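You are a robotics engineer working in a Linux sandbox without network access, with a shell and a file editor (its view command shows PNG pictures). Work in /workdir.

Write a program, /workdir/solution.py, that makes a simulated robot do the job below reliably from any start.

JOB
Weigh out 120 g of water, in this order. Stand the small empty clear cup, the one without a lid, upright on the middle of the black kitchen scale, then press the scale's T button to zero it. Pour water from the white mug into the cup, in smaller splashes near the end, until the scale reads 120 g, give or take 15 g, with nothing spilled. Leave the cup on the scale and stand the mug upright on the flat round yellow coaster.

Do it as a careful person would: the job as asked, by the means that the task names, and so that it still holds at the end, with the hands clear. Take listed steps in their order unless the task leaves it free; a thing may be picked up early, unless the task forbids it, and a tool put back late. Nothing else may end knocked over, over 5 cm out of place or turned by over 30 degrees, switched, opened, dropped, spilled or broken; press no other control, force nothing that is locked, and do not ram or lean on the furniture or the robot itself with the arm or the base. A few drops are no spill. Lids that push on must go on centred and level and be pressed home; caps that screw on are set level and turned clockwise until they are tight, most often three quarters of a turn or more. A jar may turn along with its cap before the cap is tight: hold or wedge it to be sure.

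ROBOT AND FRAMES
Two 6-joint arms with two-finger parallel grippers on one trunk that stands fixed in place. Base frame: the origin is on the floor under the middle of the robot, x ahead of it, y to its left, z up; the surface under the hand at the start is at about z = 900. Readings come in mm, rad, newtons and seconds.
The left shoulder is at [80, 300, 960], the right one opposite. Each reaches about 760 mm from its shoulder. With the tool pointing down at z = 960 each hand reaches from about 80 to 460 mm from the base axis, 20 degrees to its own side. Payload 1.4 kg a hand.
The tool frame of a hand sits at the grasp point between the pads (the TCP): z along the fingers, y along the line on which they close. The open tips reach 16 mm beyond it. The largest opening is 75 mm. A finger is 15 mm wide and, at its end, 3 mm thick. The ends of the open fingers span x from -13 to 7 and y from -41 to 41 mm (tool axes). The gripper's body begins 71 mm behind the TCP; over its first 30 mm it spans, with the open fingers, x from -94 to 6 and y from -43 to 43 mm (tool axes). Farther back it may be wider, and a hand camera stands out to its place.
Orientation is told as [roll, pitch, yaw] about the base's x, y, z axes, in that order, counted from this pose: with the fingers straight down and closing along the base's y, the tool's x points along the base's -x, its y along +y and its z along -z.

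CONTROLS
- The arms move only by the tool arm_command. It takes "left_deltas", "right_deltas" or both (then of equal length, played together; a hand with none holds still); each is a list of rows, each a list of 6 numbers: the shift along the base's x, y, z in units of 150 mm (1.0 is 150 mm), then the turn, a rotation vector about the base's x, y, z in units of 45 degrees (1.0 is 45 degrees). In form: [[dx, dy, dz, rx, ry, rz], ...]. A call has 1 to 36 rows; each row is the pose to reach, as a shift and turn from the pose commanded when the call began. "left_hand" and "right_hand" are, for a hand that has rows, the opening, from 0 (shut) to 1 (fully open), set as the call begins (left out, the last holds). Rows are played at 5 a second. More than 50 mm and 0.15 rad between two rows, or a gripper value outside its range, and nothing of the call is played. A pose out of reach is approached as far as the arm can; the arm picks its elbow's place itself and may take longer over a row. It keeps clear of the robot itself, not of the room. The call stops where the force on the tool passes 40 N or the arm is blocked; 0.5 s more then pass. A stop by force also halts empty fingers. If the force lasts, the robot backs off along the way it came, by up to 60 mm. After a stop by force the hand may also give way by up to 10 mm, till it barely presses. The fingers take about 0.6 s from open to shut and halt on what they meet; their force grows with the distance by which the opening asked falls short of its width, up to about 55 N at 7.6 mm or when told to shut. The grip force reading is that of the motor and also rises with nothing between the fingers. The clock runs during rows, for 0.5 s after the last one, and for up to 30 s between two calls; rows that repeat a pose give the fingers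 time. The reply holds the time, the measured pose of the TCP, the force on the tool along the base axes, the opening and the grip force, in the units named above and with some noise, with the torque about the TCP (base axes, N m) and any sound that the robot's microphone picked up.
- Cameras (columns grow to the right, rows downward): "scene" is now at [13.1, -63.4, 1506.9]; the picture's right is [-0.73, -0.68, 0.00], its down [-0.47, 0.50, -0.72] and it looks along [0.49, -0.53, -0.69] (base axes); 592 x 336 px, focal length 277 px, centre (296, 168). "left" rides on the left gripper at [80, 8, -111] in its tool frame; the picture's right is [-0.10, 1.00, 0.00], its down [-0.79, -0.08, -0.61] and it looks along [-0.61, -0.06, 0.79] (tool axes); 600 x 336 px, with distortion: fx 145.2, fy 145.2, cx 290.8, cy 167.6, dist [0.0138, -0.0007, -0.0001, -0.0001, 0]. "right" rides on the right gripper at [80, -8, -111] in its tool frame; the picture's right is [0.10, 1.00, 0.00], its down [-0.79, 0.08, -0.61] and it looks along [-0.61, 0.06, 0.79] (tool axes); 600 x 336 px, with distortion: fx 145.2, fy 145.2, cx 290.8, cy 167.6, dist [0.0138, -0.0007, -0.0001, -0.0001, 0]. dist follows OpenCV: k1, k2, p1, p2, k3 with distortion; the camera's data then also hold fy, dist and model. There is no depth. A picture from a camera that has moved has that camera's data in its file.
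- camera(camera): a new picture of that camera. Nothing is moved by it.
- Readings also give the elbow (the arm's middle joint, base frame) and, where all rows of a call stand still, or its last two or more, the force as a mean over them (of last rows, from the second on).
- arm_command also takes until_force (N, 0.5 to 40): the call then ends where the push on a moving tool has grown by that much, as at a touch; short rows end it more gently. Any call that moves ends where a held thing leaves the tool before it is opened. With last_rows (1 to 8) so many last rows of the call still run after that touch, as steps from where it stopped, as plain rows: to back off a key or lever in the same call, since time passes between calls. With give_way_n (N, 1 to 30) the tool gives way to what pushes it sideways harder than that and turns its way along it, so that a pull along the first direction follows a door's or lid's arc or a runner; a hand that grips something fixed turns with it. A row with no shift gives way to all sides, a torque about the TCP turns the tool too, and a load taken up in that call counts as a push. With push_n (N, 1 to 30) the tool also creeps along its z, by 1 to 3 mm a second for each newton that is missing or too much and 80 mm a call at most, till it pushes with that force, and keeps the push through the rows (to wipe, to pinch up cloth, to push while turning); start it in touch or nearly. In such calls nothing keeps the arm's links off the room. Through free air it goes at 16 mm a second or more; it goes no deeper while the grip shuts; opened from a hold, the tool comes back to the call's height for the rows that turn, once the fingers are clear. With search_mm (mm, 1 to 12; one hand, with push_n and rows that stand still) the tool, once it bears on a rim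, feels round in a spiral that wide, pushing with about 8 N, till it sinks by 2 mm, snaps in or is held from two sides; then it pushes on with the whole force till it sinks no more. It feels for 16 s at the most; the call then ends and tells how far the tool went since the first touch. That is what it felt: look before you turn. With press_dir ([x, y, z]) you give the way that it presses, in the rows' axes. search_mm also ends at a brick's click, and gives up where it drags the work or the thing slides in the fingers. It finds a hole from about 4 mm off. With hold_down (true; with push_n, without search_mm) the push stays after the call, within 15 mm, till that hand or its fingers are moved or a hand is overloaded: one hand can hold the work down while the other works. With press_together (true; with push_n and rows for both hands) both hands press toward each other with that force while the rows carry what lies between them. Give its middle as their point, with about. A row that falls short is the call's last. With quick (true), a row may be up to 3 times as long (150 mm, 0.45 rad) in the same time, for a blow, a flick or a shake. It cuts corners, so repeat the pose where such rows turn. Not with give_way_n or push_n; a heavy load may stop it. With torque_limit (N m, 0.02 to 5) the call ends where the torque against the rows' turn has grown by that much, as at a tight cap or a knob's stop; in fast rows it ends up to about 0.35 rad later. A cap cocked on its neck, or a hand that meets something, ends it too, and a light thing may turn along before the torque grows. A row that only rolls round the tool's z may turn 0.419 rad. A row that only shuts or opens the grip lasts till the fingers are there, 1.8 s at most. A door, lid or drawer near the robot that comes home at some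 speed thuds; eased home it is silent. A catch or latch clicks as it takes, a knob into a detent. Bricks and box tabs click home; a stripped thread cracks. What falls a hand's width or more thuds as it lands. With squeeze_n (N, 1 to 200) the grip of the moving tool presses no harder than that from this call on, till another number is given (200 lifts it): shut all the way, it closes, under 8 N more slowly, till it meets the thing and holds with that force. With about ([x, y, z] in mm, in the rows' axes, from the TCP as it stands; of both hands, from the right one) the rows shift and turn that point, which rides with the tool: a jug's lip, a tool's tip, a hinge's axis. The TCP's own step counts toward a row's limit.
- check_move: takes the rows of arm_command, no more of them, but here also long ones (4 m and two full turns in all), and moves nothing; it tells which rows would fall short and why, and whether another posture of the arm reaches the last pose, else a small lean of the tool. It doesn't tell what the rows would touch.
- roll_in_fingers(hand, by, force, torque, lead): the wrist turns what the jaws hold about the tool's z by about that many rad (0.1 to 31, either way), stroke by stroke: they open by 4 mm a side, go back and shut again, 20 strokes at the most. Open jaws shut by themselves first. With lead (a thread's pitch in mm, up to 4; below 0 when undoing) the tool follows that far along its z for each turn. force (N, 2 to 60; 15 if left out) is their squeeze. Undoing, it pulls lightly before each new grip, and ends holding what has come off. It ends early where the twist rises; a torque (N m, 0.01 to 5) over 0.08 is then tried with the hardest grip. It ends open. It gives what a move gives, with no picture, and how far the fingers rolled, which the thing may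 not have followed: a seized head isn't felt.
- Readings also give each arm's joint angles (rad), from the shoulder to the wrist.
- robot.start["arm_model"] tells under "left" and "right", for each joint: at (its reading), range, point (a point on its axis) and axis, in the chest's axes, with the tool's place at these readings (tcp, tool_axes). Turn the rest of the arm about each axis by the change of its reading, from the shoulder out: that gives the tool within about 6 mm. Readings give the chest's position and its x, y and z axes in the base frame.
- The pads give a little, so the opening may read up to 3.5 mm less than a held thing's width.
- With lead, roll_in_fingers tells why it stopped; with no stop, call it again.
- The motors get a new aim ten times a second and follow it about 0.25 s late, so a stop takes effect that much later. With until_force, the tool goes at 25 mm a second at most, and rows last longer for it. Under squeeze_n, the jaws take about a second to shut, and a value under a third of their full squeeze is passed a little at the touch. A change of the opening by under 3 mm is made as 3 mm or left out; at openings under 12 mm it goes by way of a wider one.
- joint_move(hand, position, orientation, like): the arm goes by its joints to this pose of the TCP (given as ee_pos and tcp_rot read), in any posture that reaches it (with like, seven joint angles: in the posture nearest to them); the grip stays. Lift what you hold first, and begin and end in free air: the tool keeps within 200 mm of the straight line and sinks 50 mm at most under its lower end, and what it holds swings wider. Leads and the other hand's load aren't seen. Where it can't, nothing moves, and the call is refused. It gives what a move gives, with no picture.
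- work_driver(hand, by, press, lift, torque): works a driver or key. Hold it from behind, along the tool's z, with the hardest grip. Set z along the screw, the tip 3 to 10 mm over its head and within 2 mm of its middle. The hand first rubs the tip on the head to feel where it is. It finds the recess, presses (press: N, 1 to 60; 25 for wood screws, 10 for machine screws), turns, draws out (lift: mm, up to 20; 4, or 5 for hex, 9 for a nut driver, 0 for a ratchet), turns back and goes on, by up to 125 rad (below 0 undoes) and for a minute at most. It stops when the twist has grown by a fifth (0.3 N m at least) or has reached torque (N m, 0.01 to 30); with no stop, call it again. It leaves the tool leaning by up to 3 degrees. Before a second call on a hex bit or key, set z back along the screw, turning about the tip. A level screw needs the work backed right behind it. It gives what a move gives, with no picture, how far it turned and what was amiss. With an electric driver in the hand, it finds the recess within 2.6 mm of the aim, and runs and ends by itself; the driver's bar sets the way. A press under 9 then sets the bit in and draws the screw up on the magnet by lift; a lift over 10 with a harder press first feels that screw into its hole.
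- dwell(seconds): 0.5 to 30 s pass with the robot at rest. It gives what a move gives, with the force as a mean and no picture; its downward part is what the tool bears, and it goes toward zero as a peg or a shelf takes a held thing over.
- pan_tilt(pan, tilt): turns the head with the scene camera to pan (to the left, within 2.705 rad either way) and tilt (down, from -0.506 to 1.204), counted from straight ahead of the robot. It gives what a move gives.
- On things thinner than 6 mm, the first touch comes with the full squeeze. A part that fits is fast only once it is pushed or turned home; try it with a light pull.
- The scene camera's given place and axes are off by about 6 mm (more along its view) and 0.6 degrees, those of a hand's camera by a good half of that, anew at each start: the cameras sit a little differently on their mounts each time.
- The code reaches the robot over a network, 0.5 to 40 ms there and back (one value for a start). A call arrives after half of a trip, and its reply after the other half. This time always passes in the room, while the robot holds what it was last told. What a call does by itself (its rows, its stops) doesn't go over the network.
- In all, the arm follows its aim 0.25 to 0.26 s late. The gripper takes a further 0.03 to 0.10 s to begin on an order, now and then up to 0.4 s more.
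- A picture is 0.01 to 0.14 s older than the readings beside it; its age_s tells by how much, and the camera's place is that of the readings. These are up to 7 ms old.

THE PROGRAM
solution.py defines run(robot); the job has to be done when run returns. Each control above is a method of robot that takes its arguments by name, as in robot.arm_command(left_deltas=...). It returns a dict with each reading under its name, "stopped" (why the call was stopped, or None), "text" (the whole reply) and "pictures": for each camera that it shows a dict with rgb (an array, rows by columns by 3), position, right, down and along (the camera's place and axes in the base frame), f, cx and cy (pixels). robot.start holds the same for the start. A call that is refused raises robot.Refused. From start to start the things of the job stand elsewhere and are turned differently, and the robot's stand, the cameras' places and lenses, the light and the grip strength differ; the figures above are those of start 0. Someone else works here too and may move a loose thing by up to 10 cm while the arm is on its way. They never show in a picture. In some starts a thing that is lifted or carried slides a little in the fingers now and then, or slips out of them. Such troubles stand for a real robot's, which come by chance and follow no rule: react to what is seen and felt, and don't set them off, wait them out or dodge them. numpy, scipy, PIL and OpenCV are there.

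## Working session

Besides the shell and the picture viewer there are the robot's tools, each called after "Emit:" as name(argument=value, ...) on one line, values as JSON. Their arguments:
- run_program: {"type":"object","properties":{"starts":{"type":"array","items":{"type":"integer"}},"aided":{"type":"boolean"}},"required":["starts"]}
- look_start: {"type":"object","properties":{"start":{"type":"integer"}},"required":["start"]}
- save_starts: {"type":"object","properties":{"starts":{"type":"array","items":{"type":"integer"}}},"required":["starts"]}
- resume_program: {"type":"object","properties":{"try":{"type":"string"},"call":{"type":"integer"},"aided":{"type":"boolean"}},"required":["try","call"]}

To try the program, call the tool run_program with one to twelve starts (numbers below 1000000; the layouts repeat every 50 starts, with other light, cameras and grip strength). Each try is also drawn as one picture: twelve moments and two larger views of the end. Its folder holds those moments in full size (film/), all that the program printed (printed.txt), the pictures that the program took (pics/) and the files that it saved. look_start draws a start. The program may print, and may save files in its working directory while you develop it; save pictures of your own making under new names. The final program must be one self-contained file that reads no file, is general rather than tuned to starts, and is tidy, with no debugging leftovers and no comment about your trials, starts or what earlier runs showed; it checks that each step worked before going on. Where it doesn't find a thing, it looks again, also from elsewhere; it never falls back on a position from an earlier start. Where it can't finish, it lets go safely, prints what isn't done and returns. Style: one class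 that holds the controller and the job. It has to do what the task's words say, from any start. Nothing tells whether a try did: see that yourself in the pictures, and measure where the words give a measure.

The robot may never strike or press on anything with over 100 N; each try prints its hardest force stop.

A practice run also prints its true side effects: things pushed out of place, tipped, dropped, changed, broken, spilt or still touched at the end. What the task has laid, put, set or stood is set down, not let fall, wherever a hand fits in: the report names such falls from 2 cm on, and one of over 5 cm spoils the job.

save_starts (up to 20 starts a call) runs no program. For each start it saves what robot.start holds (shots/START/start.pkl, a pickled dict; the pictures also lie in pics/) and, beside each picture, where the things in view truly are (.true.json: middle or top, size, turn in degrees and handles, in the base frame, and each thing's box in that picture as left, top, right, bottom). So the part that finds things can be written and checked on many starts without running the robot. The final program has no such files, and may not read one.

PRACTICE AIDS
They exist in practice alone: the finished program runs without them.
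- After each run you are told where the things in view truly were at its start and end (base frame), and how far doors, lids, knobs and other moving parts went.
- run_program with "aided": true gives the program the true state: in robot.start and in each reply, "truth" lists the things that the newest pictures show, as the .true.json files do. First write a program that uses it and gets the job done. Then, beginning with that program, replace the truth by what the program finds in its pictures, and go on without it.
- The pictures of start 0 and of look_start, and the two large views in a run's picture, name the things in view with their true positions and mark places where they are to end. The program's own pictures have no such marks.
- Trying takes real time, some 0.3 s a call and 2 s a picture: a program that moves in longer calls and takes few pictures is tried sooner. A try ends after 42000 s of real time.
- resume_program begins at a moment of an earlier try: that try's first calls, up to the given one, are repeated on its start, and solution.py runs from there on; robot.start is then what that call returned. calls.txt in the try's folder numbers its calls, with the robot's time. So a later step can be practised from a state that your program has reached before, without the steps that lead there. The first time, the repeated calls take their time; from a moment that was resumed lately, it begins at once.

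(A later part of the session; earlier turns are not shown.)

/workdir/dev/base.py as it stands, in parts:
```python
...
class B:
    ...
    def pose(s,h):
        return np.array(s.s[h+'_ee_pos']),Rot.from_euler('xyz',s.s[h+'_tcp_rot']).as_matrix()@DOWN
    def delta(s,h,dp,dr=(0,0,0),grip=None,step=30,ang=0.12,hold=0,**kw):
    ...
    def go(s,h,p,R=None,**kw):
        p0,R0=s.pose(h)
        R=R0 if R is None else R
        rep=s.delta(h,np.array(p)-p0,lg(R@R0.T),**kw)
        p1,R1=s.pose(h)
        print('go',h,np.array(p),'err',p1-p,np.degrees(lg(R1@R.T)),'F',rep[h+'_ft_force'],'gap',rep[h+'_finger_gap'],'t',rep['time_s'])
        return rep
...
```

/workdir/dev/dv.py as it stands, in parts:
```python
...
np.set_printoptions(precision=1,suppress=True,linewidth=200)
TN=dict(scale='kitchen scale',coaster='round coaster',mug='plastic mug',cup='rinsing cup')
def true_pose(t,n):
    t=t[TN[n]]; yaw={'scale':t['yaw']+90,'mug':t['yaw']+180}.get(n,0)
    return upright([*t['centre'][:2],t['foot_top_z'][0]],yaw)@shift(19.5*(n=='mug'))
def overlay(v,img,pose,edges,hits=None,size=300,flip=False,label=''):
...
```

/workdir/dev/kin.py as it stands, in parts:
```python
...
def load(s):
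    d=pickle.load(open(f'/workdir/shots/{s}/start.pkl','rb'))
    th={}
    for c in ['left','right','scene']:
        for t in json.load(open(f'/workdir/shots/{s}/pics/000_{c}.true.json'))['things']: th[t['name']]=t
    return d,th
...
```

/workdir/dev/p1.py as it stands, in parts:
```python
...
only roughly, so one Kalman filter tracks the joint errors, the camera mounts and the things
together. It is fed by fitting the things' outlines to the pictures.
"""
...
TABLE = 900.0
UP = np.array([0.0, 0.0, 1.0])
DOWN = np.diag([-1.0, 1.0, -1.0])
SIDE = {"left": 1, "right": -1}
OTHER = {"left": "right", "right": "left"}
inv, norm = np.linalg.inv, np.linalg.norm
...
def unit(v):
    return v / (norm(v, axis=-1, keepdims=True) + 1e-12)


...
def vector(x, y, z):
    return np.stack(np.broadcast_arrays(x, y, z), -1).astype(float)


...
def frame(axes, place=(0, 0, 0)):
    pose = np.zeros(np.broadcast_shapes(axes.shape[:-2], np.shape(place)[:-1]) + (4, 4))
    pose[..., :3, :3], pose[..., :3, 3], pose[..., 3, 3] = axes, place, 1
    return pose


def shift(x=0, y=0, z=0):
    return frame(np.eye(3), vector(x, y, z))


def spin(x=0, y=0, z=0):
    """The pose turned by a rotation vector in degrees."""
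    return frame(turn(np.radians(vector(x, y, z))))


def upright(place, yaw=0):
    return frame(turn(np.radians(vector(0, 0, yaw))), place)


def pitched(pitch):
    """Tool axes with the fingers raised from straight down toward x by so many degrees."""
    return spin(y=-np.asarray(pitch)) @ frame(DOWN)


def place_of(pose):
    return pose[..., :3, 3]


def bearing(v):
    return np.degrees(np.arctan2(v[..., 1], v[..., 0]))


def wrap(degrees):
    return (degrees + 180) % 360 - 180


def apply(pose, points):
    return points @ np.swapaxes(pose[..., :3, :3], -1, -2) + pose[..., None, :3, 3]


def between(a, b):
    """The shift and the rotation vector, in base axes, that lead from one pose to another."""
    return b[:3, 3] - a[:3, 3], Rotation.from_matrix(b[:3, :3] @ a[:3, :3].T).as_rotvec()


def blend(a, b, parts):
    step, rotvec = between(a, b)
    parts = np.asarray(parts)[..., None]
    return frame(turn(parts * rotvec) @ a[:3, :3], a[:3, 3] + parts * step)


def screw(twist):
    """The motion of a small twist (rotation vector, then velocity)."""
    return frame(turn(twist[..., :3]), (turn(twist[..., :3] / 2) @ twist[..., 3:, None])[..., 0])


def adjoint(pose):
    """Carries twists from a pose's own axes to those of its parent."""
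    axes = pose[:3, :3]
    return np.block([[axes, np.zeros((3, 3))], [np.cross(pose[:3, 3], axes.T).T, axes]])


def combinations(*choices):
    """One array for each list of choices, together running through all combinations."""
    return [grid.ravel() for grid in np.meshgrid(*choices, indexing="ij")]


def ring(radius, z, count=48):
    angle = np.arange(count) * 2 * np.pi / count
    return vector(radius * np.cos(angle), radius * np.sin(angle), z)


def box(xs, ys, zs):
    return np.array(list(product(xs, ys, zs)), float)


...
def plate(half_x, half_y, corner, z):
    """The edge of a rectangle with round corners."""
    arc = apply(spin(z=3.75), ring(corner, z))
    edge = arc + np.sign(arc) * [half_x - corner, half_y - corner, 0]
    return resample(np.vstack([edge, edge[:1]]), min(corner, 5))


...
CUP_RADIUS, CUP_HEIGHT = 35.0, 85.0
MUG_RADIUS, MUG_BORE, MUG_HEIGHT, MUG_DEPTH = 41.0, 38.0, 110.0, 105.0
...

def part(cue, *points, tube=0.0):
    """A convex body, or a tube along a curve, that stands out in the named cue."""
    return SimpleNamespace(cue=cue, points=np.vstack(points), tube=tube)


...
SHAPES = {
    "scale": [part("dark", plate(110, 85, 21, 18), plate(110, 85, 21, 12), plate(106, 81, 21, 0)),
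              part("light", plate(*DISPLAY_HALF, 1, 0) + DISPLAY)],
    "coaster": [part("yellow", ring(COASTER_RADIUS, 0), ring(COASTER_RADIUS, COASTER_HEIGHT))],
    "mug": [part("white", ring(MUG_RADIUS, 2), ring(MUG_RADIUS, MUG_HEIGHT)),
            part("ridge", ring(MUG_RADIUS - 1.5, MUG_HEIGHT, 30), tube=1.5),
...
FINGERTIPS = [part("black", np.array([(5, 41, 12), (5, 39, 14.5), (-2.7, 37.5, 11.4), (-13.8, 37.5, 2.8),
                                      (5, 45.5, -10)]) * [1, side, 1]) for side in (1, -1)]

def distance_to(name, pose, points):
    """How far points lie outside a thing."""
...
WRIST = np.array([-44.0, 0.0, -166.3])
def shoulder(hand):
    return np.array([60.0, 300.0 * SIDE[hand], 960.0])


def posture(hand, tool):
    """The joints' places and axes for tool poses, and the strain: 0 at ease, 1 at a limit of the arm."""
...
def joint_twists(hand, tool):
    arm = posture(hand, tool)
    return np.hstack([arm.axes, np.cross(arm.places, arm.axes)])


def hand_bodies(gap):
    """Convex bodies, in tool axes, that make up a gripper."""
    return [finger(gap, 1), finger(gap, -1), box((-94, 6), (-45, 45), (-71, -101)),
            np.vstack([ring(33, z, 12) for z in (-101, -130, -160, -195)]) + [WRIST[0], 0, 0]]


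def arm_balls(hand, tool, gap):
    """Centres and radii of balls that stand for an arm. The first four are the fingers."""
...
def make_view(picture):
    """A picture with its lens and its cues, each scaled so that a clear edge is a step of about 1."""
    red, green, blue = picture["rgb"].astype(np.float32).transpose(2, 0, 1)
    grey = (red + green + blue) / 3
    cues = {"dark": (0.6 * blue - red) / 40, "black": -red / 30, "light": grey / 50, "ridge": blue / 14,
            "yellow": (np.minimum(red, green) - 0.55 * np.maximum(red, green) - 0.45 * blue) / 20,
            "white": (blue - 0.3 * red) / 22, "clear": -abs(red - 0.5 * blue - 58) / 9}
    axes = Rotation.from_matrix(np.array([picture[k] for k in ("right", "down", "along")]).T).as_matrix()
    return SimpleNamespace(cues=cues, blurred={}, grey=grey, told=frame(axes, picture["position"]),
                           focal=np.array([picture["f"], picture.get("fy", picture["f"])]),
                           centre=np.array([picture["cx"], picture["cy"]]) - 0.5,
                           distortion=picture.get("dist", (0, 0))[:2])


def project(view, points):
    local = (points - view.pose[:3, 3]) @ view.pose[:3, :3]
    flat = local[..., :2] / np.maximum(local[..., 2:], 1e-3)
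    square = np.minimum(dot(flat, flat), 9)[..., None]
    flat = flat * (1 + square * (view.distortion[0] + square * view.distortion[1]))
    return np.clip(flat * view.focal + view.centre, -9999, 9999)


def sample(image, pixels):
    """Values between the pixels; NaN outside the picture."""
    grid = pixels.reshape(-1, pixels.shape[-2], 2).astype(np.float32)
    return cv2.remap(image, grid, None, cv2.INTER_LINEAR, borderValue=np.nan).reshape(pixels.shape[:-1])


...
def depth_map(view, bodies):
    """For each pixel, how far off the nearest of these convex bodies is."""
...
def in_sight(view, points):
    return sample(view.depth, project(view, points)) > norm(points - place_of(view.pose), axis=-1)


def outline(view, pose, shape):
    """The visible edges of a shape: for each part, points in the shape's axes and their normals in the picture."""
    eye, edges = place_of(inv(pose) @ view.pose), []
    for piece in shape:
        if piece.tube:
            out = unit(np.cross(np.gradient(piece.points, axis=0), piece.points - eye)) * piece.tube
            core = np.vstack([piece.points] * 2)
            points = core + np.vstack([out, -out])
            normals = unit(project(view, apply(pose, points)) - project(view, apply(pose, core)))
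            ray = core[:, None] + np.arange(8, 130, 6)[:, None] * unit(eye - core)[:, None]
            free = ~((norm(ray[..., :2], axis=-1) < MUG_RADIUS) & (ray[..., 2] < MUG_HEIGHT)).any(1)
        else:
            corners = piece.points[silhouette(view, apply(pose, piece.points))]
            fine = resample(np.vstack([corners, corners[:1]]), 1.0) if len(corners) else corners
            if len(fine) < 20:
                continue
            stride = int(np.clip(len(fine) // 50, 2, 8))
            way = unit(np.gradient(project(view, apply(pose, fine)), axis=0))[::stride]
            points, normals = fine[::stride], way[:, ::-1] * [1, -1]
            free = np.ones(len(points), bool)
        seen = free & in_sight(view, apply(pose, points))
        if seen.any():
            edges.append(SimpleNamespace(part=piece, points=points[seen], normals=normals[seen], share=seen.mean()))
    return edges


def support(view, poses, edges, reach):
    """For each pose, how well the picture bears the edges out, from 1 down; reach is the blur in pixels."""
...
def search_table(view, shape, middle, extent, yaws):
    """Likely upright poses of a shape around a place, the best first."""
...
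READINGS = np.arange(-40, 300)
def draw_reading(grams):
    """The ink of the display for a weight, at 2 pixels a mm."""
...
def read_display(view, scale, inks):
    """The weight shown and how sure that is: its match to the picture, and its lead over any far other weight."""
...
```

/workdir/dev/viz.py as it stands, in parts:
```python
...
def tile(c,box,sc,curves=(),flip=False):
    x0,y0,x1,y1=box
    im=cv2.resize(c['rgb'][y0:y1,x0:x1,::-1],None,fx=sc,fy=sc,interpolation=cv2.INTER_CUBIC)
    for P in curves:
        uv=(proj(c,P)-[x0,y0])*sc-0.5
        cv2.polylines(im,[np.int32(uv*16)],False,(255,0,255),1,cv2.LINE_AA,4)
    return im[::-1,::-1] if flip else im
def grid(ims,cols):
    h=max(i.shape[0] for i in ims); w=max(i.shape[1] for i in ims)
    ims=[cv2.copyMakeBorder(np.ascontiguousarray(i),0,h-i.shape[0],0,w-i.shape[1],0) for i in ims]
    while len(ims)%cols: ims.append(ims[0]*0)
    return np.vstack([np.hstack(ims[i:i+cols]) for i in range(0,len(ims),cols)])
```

View /tmp/m.png

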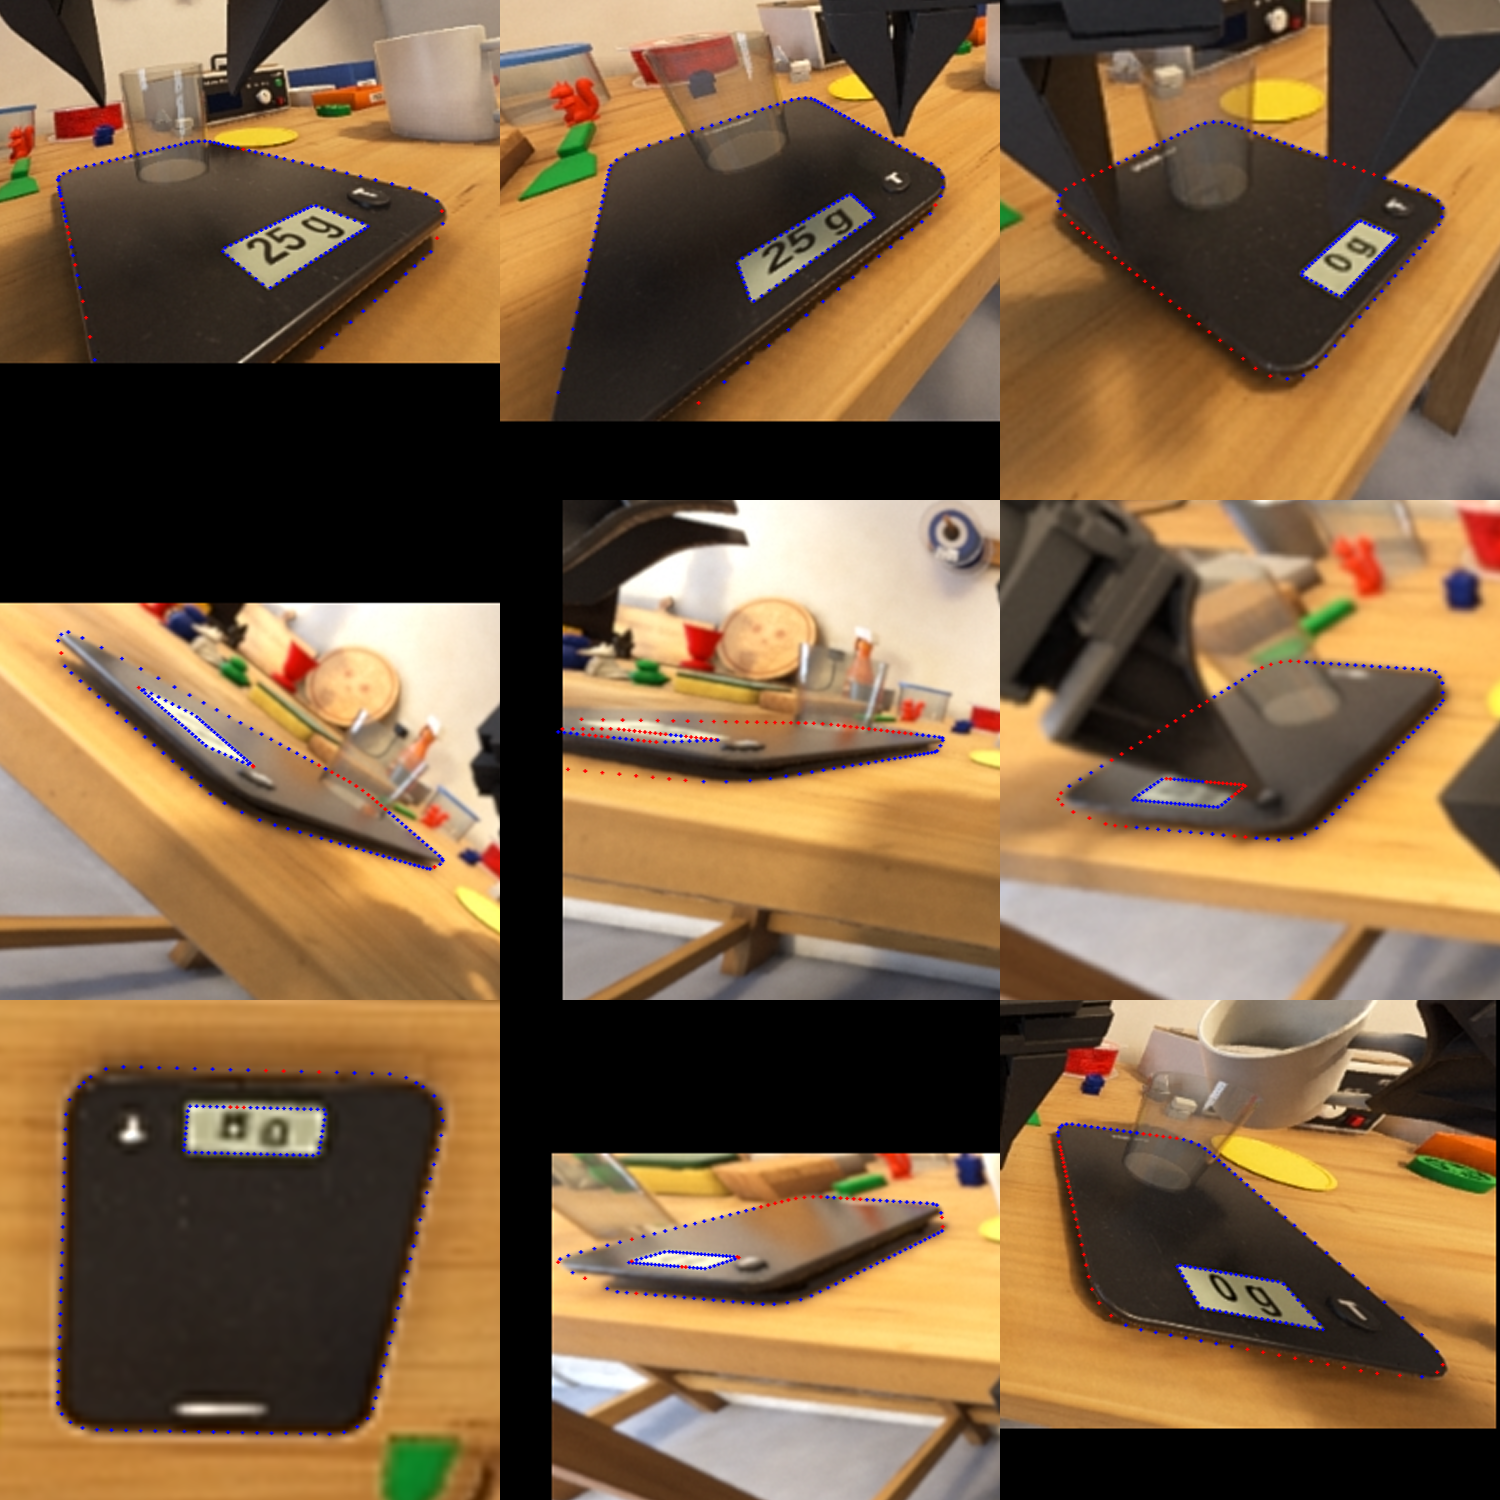

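```bash
cd /workdir; python3 - <<'E'
s=open('dev/p1.py').read()
s=s.replace('''def part(cue, *points, tube=0.0):
    """A convex body, or a tube along a curve, that stands out in the named cue."""
    return SimpleNamespace(cue=cue, points=np.vstack(points), tube=tube)''','''def part(cue, *points, tube=0.0, above=-1.0):
    """A convex body, or a tube along a curve, whose edges above some height stand out in the named cue."""
    return SimpleNamespace(cue=cue, points=np.vstack(points), tube=tube, above=above)''')
s=s.replace('plate(110, 85, 21, 12), plate(106, 81, 21, 0)),','plate(110, 85, 21, 0), above=17.5),')
s=s.replace('''(5, 45.5, -10)]) * [1, side, 1]) for''','''(5, 45.5, -10), (-14, 37.5, -10)]) * [1, side, 1], above=-6)
              for''')
s=s.replace('''            stride = int(np.clip(len(fine) // 50, 2, 8))
            way = unit(np.gradient(project(view, apply(pose, fine)), axis=0))[::stride]
            points, normals = fine[::stride], way[:, ::-1] * [1, -1]
''','''            picks = np.flatnonzero(fine[:, 2] > piece.above)[::int(np.clip(len(fine) // 50, 3, 7))]
            way = unit(np.gradient(project(view, apply(pose, fine)), axis=0))[picks]
            points, normals = fine[picks], way[:, ::-1] * [1, -1]
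''')
s=s.replace("cues=cues, blurred={}, grey=grey, told","cues=cues, blurred={}, grey=grey, colours=(red, green, blue),\n                           told")
s+='''
def edge_colours(view, pose, edge):
    """The median colours just inside and just outside the lower part of an outline."""
    low = edge.points[:, 2] <= np.median(edge.points[:, 2]) + 1
    pixels = project(view, apply(pose, edge.points[low]))
    return [np.array([np.median(np.nan_to_num(sample(colour, pixels + way * edge.normals[low]))) + 1
                      for colour in view.colours]) for way in (-3.5, 4.5)]


def handle_evidence(view, mug, yaws):
    """How strongly a picture shows the handle for each of these yaws of the mug."""
    evidence = []
    for pose in upright(place_of(mug), yaws):
        edges = outline(view, pose, SHAPES["mug"][2:])
        evidence.append(np.sqrt(edges[0].share) * (support(view, pose, edges, 1) - 0.3) if edges else 0)
    return np.array(evidence)


def water_line(view, mug):
    """How far under the rim the dark line of the water lies on the mug's far wall; None if it does not show."""
    eye, drops, darkness = place_of(inv(mug) @ view.pose), np.arange(14, 75, 0.5), []
    for drop in drops:
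        line = ring(MUG_BORE, MUG_HEIGHT - drop, 120)
        at_rim = line + (eye - line) * drop / (eye[2] - line[0, 2])
        line = apply(mug, line[norm(at_rim[:, :2], axis=1) < MUG_BORE - 7])
        if len(line) < 8 or not in_sight(view, line).all():
            break
        under, on, over = (sample(view.grey, project(view, line + k * UP)).mean() for k in (-5, 0, 5))
        darkness.append(0.4 * under + 0.6 * over - on)
    return drops[np.argmax(darkness)] if darkness and max(darkness) > 4 else None


# ---------------------------------------------------------------- water

def water_under(tilt, head=0.0):
    """The grams of water in the tilted mug when it stands so many mm over the lip."""
    across = (np.arange(100) + 0.5) / 50 * MUG_BORE
    slope = np.radians(np.asarray(tilt, float))[..., None]
    depth = MUG_DEPTH + np.asarray(head)[..., None] / np.cos(slope) - across * np.tan(slope)
    return np.maximum(depth, 0) @ np.sqrt(across * (2 * MUG_BORE - across)) * MUG_BORE / 25000


def brim_tilt(grams):
    """The tilt at which so much water reaches the lip."""
    tilts = np.arange(88.0, 0, -0.5)
    return np.interp(grams, water_under(tilts), tilts)


def pouring(cup, heading, side, tilt, back=0.0, room=5.0):
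    """The mug tilted sideways, its lip so far back from the cup's middle and its wall so far off the rim."""
    slope = np.radians(np.maximum(tilt, 40))
    height = CUP_HEIGHT + CUP_RADIUS / np.tan(slope) + room / np.sin(slope)
    return (upright(cup, heading) @ shift(0, -side * back, height) @ spin(x=-side * np.asarray(tilt))
            @ shift(0, -side * MUG_RADIUS, -MUG_HEIGHT))

'''
open('dev/p1.py','w').write(s)
E
cat > dev/p2.py <<'E'

# ---------------------------------------------------------------- the job

STATES = ("scene", "left", "right", "left joints", "right joints", *SHAPES)
BLOCK = {name: slice(6 * i, 6 * i + 6) for i, name in enumerate(STATES)}
JOINT_ERROR = np.radians([1.0, 1.0, 1.3, 2.2, 1.6, 3.5])
JOINT_DRIFT = np.radians([0.15, 0.25, 0.3, 0.4, 0.3, 0.4])
JOINT_SAG = np.radians([0.1, 0.5, 0.6, 1.0, 0.4, 0.5])
YAWS = np.arange(0, 360, 3.0)
OPEN = 75.0


class WaterWeigher:
    def __init__(self, robot):
        self.robot, self.reading = robot, robot.start
        self.random = np.random.default_rng(0)
        self.doubt = np.zeros((6 * len(STATES),) * 2)
        self.mount = {camera: np.eye(4) for camera in ("scene", *SIDE)}
        self.joint_error = {hand: np.zeros(6) for hand in SIDE}
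        self.things, self.holder, self.views = {}, {}, {}
        self.goal = {hand: self.read(hand) for hand in SIDE}
        self.facing = np.degrees(self.reading["head pan, tilt"][0])
        self.inks = [cv2.GaussianBlur(draw_reading(grams), (0, 0), 2.0) for grams in READINGS]
        self.in_mug = None
        self.loosen("scene", [0.009, 0.009, 0.009, 4, 4, 7])
        for hand in SIDE:
            self.loosen(hand, [0.005, 0.005, 0.005, 2.5, 2.5, 4])
            self.loosen(hand + " joints", JOINT_ERROR)

    # ------------------------------------------------------------ the filter

    def read(self, hand):
        """The tool's pose as the motors tell it."""
        axes = Rotation.from_euler("xyz", self.reading[hand + "_tcp_rot"]).as_matrix() @ DOWN
        return frame(axes, self.reading[hand + "_ee_pos"])

    def gap(self, hand):
        return self.reading[hand + "_finger_gap"]

    def correction(self, hand, read):
        """The motion from where a tool is read to where it is."""
        return np.linalg.multi_dot(list(screw(joint_twists(hand, read) * self.joint_error[hand][:, None])))

    def tool(self, hand):
        return self.correction(hand, self.read(hand)) @ self.read(hand)

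    def as_read(self, hand, tool):
        read = tool
        for _ in range(3):
            read = inv(self.correction(hand, read)) @ tool
        return read

    def pose(self, name):
        return self.tool(self.holder[name]) @ self.things[name] if name in self.holder else self.things[name]

    def loosen(self, name, deviations):
        self.doubt[BLOCK[name], BLOCK[name]] += np.diag(np.square(deviations))

    def reset(self, name, pose, deviations, hand=None):
        """Start afresh on a thing, which stands free or rides with a hand."""
        self.holder.pop(name, None)
        self.things[name] = inv(self.tool(hand)) @ pose if hand else pose
        if hand:
            self.holder[name] = hand
        self.doubt[BLOCK[name]] = self.doubt[:, BLOCK[name]] = 0
        self.loosen(name, deviations)

    def twists(self, name, pose):
        """How each entry of the state moves a camera or a thing."""
        twists = np.zeros((6, len(self.doubt)))
        twists[:, BLOCK[name]] = adjoint(pose)
        hand = name if name in SIDE else self.holder.get(name)
        if hand:
            twists[:, BLOCK[hand + " joints"]] = joint_twists(hand, self.read(hand)).T
        return twists

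    def learn(self, link, fit):
        """Take in a fitted twist, which depends on the state through link."""
        cross = self.doubt @ link.T
        expected = link @ cross + np.diag([1e-9] * 3 + [1e-4] * 3)
        change = cross @ np.linalg.solve(expected, fit.twist)
        self.doubt -= cross @ fit.information @ inv(np.eye(6) + expected @ fit.information) @ cross.T
        self.doubt = (self.doubt + self.doubt.T) / 2
        for poses in (self.mount, self.things):
            for name in poses:
                poses[name] = poses[name] @ screw(change[BLOCK[name]])
        for hand in SIDE:
            self.joint_error[hand] += change[BLOCK[hand + " joints"]]

    # ------------------------------------------------------------ seeing

    def snap(self, camera):
        view = self.views[camera] = make_view(self.robot.camera(camera=camera)["pictures"][camera])
        view.camera = camera
        return view

    def prepare(self, view, name):
        """Give a view its best known pose, and mask what may hide the named thing."""
        view.pose = view.told @ self.mount[view.camera]
        if view.camera in SIDE:
            view.pose = self.correction(view.camera, self.read(view.camera)) @ view.pose
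        bodies = []
        for hand in SIDE:
            tool = self.tool(hand)
            bodies += [apply(tool, body) for body in hand_bodies(self.gap(hand))]
            if view.camera != hand:
                disc = ring(1, 0, 10) @ view.pose[:3, :3].T
                joints, stalk = posture(hand, tool).places[1:5], apply(tool, box((0, 85), (0,), (-120,)))
                bodies += [np.vstack([a + 48 * disc, b + 48 * disc]) for a, b in zip(joints, joints[1:])]
                bodies.append(np.vstack([end + 18 * disc for end in stalk]))
        if name != "mug" and "mug" in self.things:
            bodies.append(apply(self.pose("mug"), SHAPES["mug"][0].points))
        view.depth = depth_map(view, bodies)
        return view

    def track(self, view, name):
        """Whether a thing is where it is expected, learning from it if so; None if it is hidden."""
        self.prepare(view, name)
        pose = self.pose(name)
        link = adjoint(inv(pose)) @ (self.twists(name, pose) - self.twists(view.camera, view.pose))
        fit = fit_outline(view, pose, SHAPES[name], link @ self.doubt @ link.T, self.random)
        if fit and fit.met > 0.55 and fit.surprise < 25:
            self.learn(link, fit)
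            return True
        return False if fit and fit.share > 0.5 else None

    def look(self, *cameras):
        """The things that these cameras see where they are expected."""
        views = [self.snap(camera) for camera in cameras]
        return {name for view in views for name in SHAPES if name in self.things and self.track(view, name)}

    def fit_fingers(self, hand):
        """Learn how a hand's camera sits on its mount from the open fingertips."""
        view = self.prepare(self.snap(hand), None)
        view.depth = depth_map(view, [])
        link = np.zeros((6, len(self.doubt)))
        link[:, BLOCK[hand]] = -adjoint(inv(self.tool(hand)) @ view.pose)
        fit = fit_outline(view, self.tool(hand), FINGERTIPS, link @ self.doubt @ link.T, self.random)
        if fit and fit.hits.mean() > 0.5:
            self.learn(link, fit)

    def find(self, view, name):
        """Search the whole table for a thing."""
        self.prepare(view, name)
        shape = SHAPES[name][:2]
        yaws = self.facing + np.arange(-40, 41, 10) if name == "scale" else [0]
        for merit, pose in search_table(view, shape, np.array([200, 0, TABLE]), 1100, yaws)[:30]:
            if name != "scale" and not -150 < (inv(self.pose("scale")) @ pose)[0, 3] < 240:
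                continue
            fit = fit_outline(view, pose, shape, np.diag([1e-4, 1e-4, 0.01, 25, 25, 4]), self.random)
            if merit < 0.55 or not fit or fit.met < 0.6:
                continue
            inside, outside = edge_colours(view, pose @ screw(fit.twist), fit.edges[0])
            if name == "scale":
                self.bench_colour = unit(outside)
            red, _, blue = inside / outside
            if name == "cup" and not (norm(unit(outside) - self.bench_colour) < 0.08
                                      and 0.55 < red < 1 and 1.12 < blue / red < 2.2):
                continue
            self.reset(name, pose, [0, 0, 0.1, 6, 6, 0])
            if name == "mug":
                self.find_handle(view)
            return self.track(view, name)
        return False

    def find_handle(self, *views):
        mug = self.pose("mug")
        evidence = sum(handle_evidence(self.prepare(view, "mug"), mug, YAWS) for view in views)
        change = wrap(YAWS[evidence.argmax()] - bearing(mug[:3, 0]))
        if abs(change) > 8:
            self.reset("mug", mug @ spin(z=change), [0, 0, 0.08, 5, 5, 0])

    def survey(self, *needed):
        """Check on all things with the head and search for those that have moved, from several views if need be."""
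        missing = set(needed)
        for swing, tilt in ((0, 0.9), (0, 0.8), (25, 0.85), (-25, 0.85), (60, 0.85), (-60, 0.85)):
            self.face(self.facing + swing, tilt)
            view = self.snap("scene")
            for name in SHAPES:
                seen = name in self.things and self.track(view, name)
                lost = seen is False or (seen is None and name in missing)
                if lost and name not in self.holder and (name == "scale" or "scale" in self.things):
                    seen = self.find(view, name)
                if seen:
                    missing.discard(name)
            if not missing:
                return self.face(self.facing, 0.9)
            for hand in SIDE:
                if hand not in self.holder.values():
                    self.park(hand)
        raise RuntimeError("cannot find the " + ", ".join(sorted(missing)))

    def face(self, pan, tilt):
        if norm(np.subtract(self.reading["head pan, tilt"], (np.radians(pan), tilt))) > 0.02:
            self.reading = self.robot.pan_tilt(pan=float(np.radians(pan)), tilt=tilt)

    def shown(self, camera):
        """What the display shows to a camera, or None."""
        view = self.prepare(self.snap(camera), "scale")
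        scale = self.pose("scale")
        fit = fit_outline(view, scale, SHAPES["scale"][1:], np.diag([3e-4] * 3 + [4] * 3), self.random)
        result = read_display(view, scale @ screw(fit.twist), self.inks) if fit else None
        return result.grams if result and result.match > 0.8 else None

    def weigh(self, camera):
        """The weight once the display is steady, or None."""
        last = self.shown(camera)
        for _ in range(6):
            self.wait(0.6)
            grams = self.shown(camera)
            if grams is not None and last is not None and abs(grams - last) <= 1:
                return grams
            last = grams
        return None

    # ------------------------------------------------------------ moving

    def wait(self, seconds):
        self.reading = self.robot.dwell(seconds=seconds)

    def play(self, hand, reads, **options):
        """Play tool poses, given as they should read, a row each. False if the arm did not follow."""
        for first in range(0, len(reads), 36):
            chunk, before = reads[first:first + 36], self.read(hand)
            rows = [np.hstack(between(self.goal[hand], read)) / np.repeat([150, np.pi / 4], 3) for read in chunk]
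            self.reading = self.robot.arm_command(**{hand + "_deltas": np.array(rows).tolist()}, **options)
            self.goal[hand] = chunk[-1]
            step, rotvec = between(before, self.read(hand))
            self.loosen(hand + " joints", JOINT_DRIFT * np.sqrt(min(4, norm(step) / 100 + norm(rotvec) * 2)))
            step, rotvec = between(self.read(hand), chunk[-1])
            if self.reading["stopped"] or norm(step) > 45 or norm(rotvec) > 0.25:
                self.goal[hand] = self.read(hand)
                return False
        return True

    def move(self, hand, *poses, pace=1.0, **options):
        """Take the tool through poses, easing in and out."""
        reads = [self.goal[hand]] + [self.as_read(hand, pose) for pose in poses]
        legs = [between(a, b) for a, b in zip(reads, reads[1:])]
        marks = np.cumsum([0] + [max(norm(step) / 28, norm(rotvec) / 0.09, 1e-6) for step, rotvec in legs])
        count = int(np.ceil(marks[-1] / pace)) + 1
        eased = (1 - np.cos(np.pi * np.r_[1:count + 1, count] / count)) / 2
        at = np.interp(eased * marks[-1], marks, np.arange(len(marks))).clip(0, len(legs) - 1e-9)
        return self.play(hand, [blend(reads[int(t)], reads[int(t) + 1], t % 1) for t in at], **options)

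    def settle(self, hand, pose, within=1.5):
        """Work off what the soft joints leave between the tool and a pose."""
        for attempt in range(5):
            step, rotvec = between(self.tool(hand), pose)
            if max(norm(step), 100 * norm(rotvec)) < within:
                break
            self.goal[hand] = blend(self.read(hand), self.as_read(hand, pose), 0.2 if attempt else 0)
            if not self.move(hand, pose, pace=0.4):
                break
        return norm(place_of(self.tool(hand) - pose)) < within + 5

    def grip(self, hand, gap, squeeze=200, rows=2):
        self.play(hand, [self.goal[hand]] * rows, squeeze_n=squeeze, **{hand + "_hand": gap / OPEN})

    def balls(self, hand, tools, gap):
        """The balls of an arm, followed by those of what it holds."""
        centres, radii = arm_balls(hand, tools, gap)
        for name in (name for name in self.holder if self.holder[name] == hand):
            centres = np.concatenate([centres, apply(tools @ self.things[name], vector(0, 0, [42, 75]))], -2)
            radii = np.r_[radii, 42, 42]
        return centres, radii

    def trouble(self, hand, tools, gap=OPEN, touching=None, other=None):
        """How awkward tool poses are for reach and room; up to about 1 is fine, from 4 on they will not do.

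        The fingers may touch the named thing. The other arm stands still, or goes through the given tool poses.
        """
        centres, radii = self.balls(hand, tools, gap)
        room = centres[..., 2] - TABLE - radii
        if "scale" in self.things:
            behind = apply(inv(self.pose("scale")), centres)[..., 0] - 125
            room = np.minimum(room, np.maximum(room - 70, -behind - radii))
        for name in self.things:
            if name not in self.holder:
                apart = distance_to(name, self.things[name], centres) - radii
                apart[..., :4] += 99 * (name == touching)
                room = np.minimum(room, apart)
        others, sizes = self.balls(OTHER[hand], self.tool(OTHER[hand])[None] if other is None else other,
                                   self.gap(OTHER[hand]))
        for centre, size in zip(others.reshape(-1, 3), np.tile(sizes, len(others))):
            room = np.minimum(room, norm(centres - centre, axis=-1) - radii - size - 20)
        strain = posture(hand, tools).strain
        return 2 * strain ** 2 + 30 * np.maximum(strain - 0.9, 0) + (np.maximum(14 - room.min(-1), 0) / 7) ** 2

    def travel(self, hand, goal, pace=1.0, within=4.0, **options):
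        """Swing the tool round the shoulder to a pose, by as small a detour up or inward as keeps it clear."""
        ends, stands = [self.tool(hand), goal], []
        for end in ends:
            stands.append(upright(shoulder(hand), bearing(apply(end, WRIST[None])[0] - shoulder(hand))))
        parts = np.linspace(0, 1, 25)
        lift, draw, delay = (column[:, None] for column in combinations(
            (0, 30, 70, 120, 180), (0, 50, 110, 180), (0, 0.2)))
        ahead = np.clip((parts - delay) / (1 - 2 * delay), 0, 1)
        bump = np.minimum(1, 4 * np.minimum(parts, 1 - parts))
        paths = (blend(*stands, ahead) @ shift(-draw * bump, 0, lift * bump)
                 @ blend(inv(stands[0]) @ ends[0], inv(stands[1]) @ ends[1], ahead))
        cost = self.trouble(hand, paths, self.gap(hand)).sum(1) + ((lift + draw) / 60 + delay)[:, 0]
        return self.move(hand, *paths[cost.argmin(), 1:], pace=pace, **options) and self.settle(hand, goal, within)

    def park(self, hand):
        """Take an arm out of the head's view and the other arm's way."""
        heading = SIDE[hand] * max(35, SIDE[hand] * self.facing + 60)
        goal = upright(shoulder(hand), heading) @ shift(235, 0, 110) @ pitched(30)
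        if norm(place_of(self.tool(hand) - goal)) > 50:
            self.travel(hand, goal, within=30)

    def get_ready(self):
        """Raise and park the arms, and find everything."""
        for hand in SIDE:
            start = self.tool(hand)
            back = upright(0 * UP, self.facing)[:3, 0] * (-35 if start[2, 3] < TABLE + 40 else 0)
            self.move(hand, shift(*back) @ start, shift(*back[:2], max(0, TABLE + 150 - start[2, 3])) @ start,
                      **{hand + "_hand": 1.0})
            self.park(hand)
            self.fit_fingers(hand)
        self.survey("scale")
        self.facing = bearing(self.pose("scale")[:3, 0])
        self.survey(*SHAPES)
E
cat > dev/cal.py <<'E'
import dv
from dv import *
exec(open('/workdir/dev/p2.py').read())
ims=[]; _fit=fit_outline; last={}
def fit_outline(v,pose,shape,doubt,r):
    f=_fit(v,pose,shape,doubt,r); last['f']=f,pose; return f
class Fake:
    def camera(s,camera): return {'pictures':{camera:s.pic}}
for st in map(int,sys.argv[1:]):
    s,t,log=pickle.load(open(f'runs/006_start{st}/log.pkl','rb'))
    r=Fake(); r.start=s; w=WaterWeigher(r); did=set()
    for i,(cam,pic,rd) in enumerate(log):
        if cam in SIDE:
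            b=w.read(cam); w.reading=rd; step,rot=between(b,w.read(cam)); w.loosen(cam+' joints',JOINT_DRIFT*np.sqrt(min(4,norm(step)/100+2*norm(rot))))
        w.reading=rd; r.pic=pic; out=''
        if cam in SIDE and cam not in did:
            did.add(cam); w.fit_fingers(cam); f,p=last['f']; print('mount',place_of(w.mount[cam]),f.hits.mean()); ims.append(overlay(w.views[cam],pic['rgb'],p@screw(f.twist),f.edges,f.hits,250,True))
        v=w.snap(cam)
        for n in SHAPES:
            ok=w.find(v,n) if i==0 else w.track(v,n); f,p=last['f']
            out+=f' {n[:3]} '+(f'{"+" if ok else "-"}{f.met:.2f}/{f.surprise:4.1f}' if f else '    --    ')
            if f and (not ok or f.surprise>12 or (n=='cup' and i in (4,5))): ims.append(overlay(v,pic['rgb'],p@screw(f.twist),f.edges,f.hits,250,cam!='scene',f'{st} {i} {ok} {f.surprise:.0f}'))
        if i in (0,3,4,5,6,8,10,13,14,15,16,18,20,23): print(i,cam[0],out,np.degrees(w.joint_error[cam]) if cam in SIDE else water_line(w.prepare(v,'mug'),w.pose('mug')))
        if i in (0,3,23): print('   ',[place_of(w.pose(n)-true_pose(t,n))[:2] for n in w.things],round(wrap(bearing(w.pose('mug')[:3,0])-t['plastic mug']['yaw']-180)))
cv2.imwrite('/tmp/m.png',grid(ims[:42],7))
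E
time ./py dev/cal.py 59 80
```

```text
Traceback (most recent call last):
  File "/workdir/dev/cal.py", line 20, in <module>
    ok=w.find(v,n) if i==0 else w.track(v,n); f,p=last['f']
       ~~~~~~^^^^^
  File "<string>", line 147, in find
  File "/workdir/dev/p1.py", line 403, in search_table
    edges = outline(view, upright(centre, yaw), shape)
  File "/workdir/dev/p1.py", line 310, in outline
    seen = free & in_sight(view, apply(pose, points))
                  ~~~~~~~~^^^^^^^^^^^^^^^^^^^^^^^^^^^
  File "/workdir/dev/p1.py", line 287, in in_sight
    return sample(view.depth, project(view, points)) > norm(points - place_of(view.pose), axis=-1)
           ~~~~~~^^^^^^^^^^^^^^^^^^^^^^^^^^^^^^^^^^^
  File "/workdir/dev/p1.py", line 263, in sample
    grid = pixels.reshape(-1, pixels.shape[-2], 2).astype(np.float32)
           ~~~~~~~~~~~~~~^^^^^^^^^^^^^^^^^^^^^^^^^
ValueError: cannot reshape array of size 0 into shape (0,2)

real	0m0.366s
user	0m0.512s
sys	0m0.049s
```

View /tmp/m.png

```text
The path /tmp/m.png does not exist. Please provide a valid path.
```

```bash
cd /workdir; cat > dev/ed.py <<'E'
def ed(f,*pairs):
    f='/workdir/dev/'+f+'.py'; s=open(f).read()
    for a,b in zip(pairs[::2],pairs[1::2]):
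        assert s.count(a)==1,(s.count(a),a)
        s=s.replace(a,b)
    open(f,'w').write(s)
def fn(f,text):
    """replace the def of the same name and indentation"""
    import re
    f='/workdir/dev/'+f+'.py'; s=open(f).read(); text=text.strip('\n')+'\n'
    m=re.match(r'( *)def (\w+)\(',text); ind,name=m.groups()
    m=re.search(r'^%sdef %s\(.*\n(?:(?:%s +.*)?\n)*'%(ind,name,ind),s,re.M); assert m,name
    old=m.group(0); tail='\n'*(len(old)-len(old.rstrip('\n'))-1)
    open(f,'w').write(s[:m.start()]+text+tail+s[m.end():])
E
./py - <<'E'
from ed import *
ed('p1','''            if len(fine) < 20:
                continue
            picks = np.flatnonzero(fine[:, 2] > piece.above)[::int(np.clip(len(fine) // 50, 3, 7))]
''','''            picks = np.flatnonzero(fine[:, 2] > piece.above)[::int(np.clip(len(fine) // 50, 3, 7))]
            if len(picks) < 5:
                continue
''')
E
time ./py dev/cal.py 59 80
```

```text
0 s  sca +1.00/ 1.0 coa +1.00/ 0.1 mug +0.94/ 1.2 cup +0.77/ 0.7 49.0
    [array([-0.3,  0.1]), array([ 0.3, -1.5]), array([-1.9, -3.6]), array([0.4, 1.9])] 61
3 s  sca +1.00/ 0.1 coa +1.00/ 0.1 mug +0.99/ 0.0 cup +0.79/ 0.1 51.0
    [array([ 1.6, -1.8]), array([ 3.7, -2.7]), array([ 3.4, -4.7]), array([-0.2, -0.8])] 61
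mount [-1.6 -0.7 -3.5] 0.8333333333333334
4 l  sca +0.77/ 2.4 coa +0.73/ 1.1 mug +0.97/ 0.1 cup +0.74/ 0.5 [ 1.   0.1  0.3  0.7  2.  -4.1]
5 l  sca +0.84/ 0.2 coa +0.67/ 0.1 mug +0.91/ 1.0 cup +0.61/ 0.5 [ 1.1  0.2  0.1  0.8  1.8 -4.2]
6 l  sca +1.00/ 1.6 coa -0.54/ 0.7 mug -0.50/ 1.2 cup +0.57/ 0.1 [ 1.   0.6 -0.2  1.3  2.2 -4.3]
8 l  sca +0.97/ 4.3 coa +0.77/ 0.1 mug +0.91/ 0.1 cup +0.60/ 0.3 [ 1.1  1.  -0.8  1.4  1.6 -3.8]
10 l  sca +1.00/ 1.2 coa +0.82/ 0.8 mug +1.00/ 0.2 cup -0.55/ 0.6 [ 1.   0.8 -1.   1.9  1.5 -3.9]
13 l  sca +1.00/ 0.8 coa +0.65/ 0.8 mug +0.79/ 0.4 cup -0.51/ 1.4 [ 1.1  1.2 -1.   1.8  1.8 -3.8]
mount [ 0.9 -0.6 -0.2] 0.6111111111111112
14 r  sca +0.95/ 1.8 coa +1.00/ 1.6 mug +0.82/ 0.4 cup -0.36/ 0.3 [-1.6  0.8  0.6  0.9 -1.7  1.4]
15 r  sca +0.97/ 0.5 coa +1.00/ 0.0 mug +1.00/ 0.2 cup +0.66/ 0.0 [-1.7  1.   0.6  1.1 -2.   1.1]
16 r  sca +0.87/ 2.2 coa +0.98/ 0.9 mug +0.75/ 2.3 cup -0.42/ 0.1 [-1.6  1.8 -1.1  1.4 -2.4  1.2]
18 r  sca +0.95/ 2.2 coa +1.00/ 0.4 mug +0.93/ 0.9 cup +0.93/ 0.0 [-1.7  1.6 -1.2  2.6 -1.6  0.8]
20 r  sca +1.00/ 0.3 coa +1.00/ 0.8 mug +0.68/ 0.1 cup -0.45/ 0.0 [-1.4  1.7 -1.4  2.4 -1.9  1.1]
23 r  sca +1.00/ 0.5 coa +0.97/ 0.1 mug +0.78/ 0.2 cup -0.49/ 0.0 [-1.3  1.7 -1.4  2.4 -1.9  1.1]
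    [array([ 1.6, -1.2]), array([ 3.1, -2.8]), array([ 3.3, -4.6]), array([-0.3, -0.8])] 60
0 s  sca +1.00/ 0.4 coa +1.00/ 0.1 mug +0.90/ 0.5 cup +0.81/ 1.2 50.0
    [array([ 0.1, 20.7]), array([ 0.2, 18.2]), array([-2.5, 17.1]), array([ 4. , 24.6])] 1
3 s  sca -0.13/ 0.7 coa -0.44/ 0.1 mug -0.46/ 1.4 cup -0.45/ 0.3 48.5
    [array([ 2.1, 12.8]), array([ 7.4, 12.7]), array([ 9. , 11.6]), array([-1. , 16.4])] 3
mount [-0.8  0.6  0.7] 0.6666666666666666
4 l  sca +0.96/ 4.3 coa -0.27/ 0.3 mug +0.75/ 3.2 cup -0.51/ 0.0 [ 1.8 -1.7 -0.6  0.7  1.3  1.4]
5 l  sca +0.89/ 1.2 coa +0.60/ 0.1 mug +0.85/ 0.5 cup -0.43/ 0.3 [ 1.8 -1.8  0.   0.5  1.1  1.4]
6 l  sca +0.92/ 6.9 coa -0.48/ 0.6 mug +0.59/ 0.5 cup -0.45/ 0.4 [ 1.5 -2.7  1.4 -0.5  1.6  1.4]
8 l  sca -0.32/ 3.5 coa -0.04/ 0.0 mug -0.25/ 5.6 cup -0.28/10.0 [ 1.3 -3.7  1.6 -3.2  1.3  1. ]
10 l  sca +1.00/ 4.5 coa +0.73/ 0.2 mug -0.48/ 3.0 cup -0.49/ 0.0 [ 1.  -3.3  3.3 -3.1  1.3  0.5]
13 l  sca +1.00/ 0.8 coa +0.67/ 0.7 mug +0.71/ 1.3 cup -0.53/ 0.5 [ 1.  -3.1  3.8 -2.6  0.8  0.7]
mount [-1.3 -1.7  0.8] 0.5833333333333334
14 r  sca +0.96/ 1.3 coa +0.98/ 0.2 mug +0.76/ 1.2 cup -0.32/ 0.0 [ 0.6  0.7 -0.1 -2.1  0.5 -1.6]
15 r  sca +0.99/ 0.2 coa +1.00/ 0.1 mug +1.00/ 2.3 cup -0.47/ 0.0 [ 0.7  0.6 -0.  -2.1  0.7 -1.4]
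16 r  sca +0.89/ 0.2 coa +0.96/ 0.1 mug +0.67/ 0.9 cup -0.49/ 0.0 [ 0.7  0.9 -0.3 -1.8  0.7 -1.4]
18 r  sca +0.95/ 0.7 coa +0.90/ 0.1 mug +0.84/ 0.7 cup +0.56/ 0.0 [ 0.9  0.4 -0.3 -1.4  1.2 -1.6]
20 r  sca +0.98/ 1.2 coa +1.00/ 0.6 mug     --     cup -0.34/ 0.0 [ 1.   0.5 -0.2 -1.8  1.4 -1.6]
23 r  sca +1.00/ 0.2 coa +0.98/ 0.2 mug     --     cup -0.40/ 0.0 [ 1.2  0.5 -0.1 -1.8  1.3 -1.6]
    [array([ 3., 10.]), array([7. , 9.2]), array([8. , 8.3]), array([ 0.9, 13.1])] 2
real	0m12.617s
user	0m12.528s
sys	0m0.237s
```

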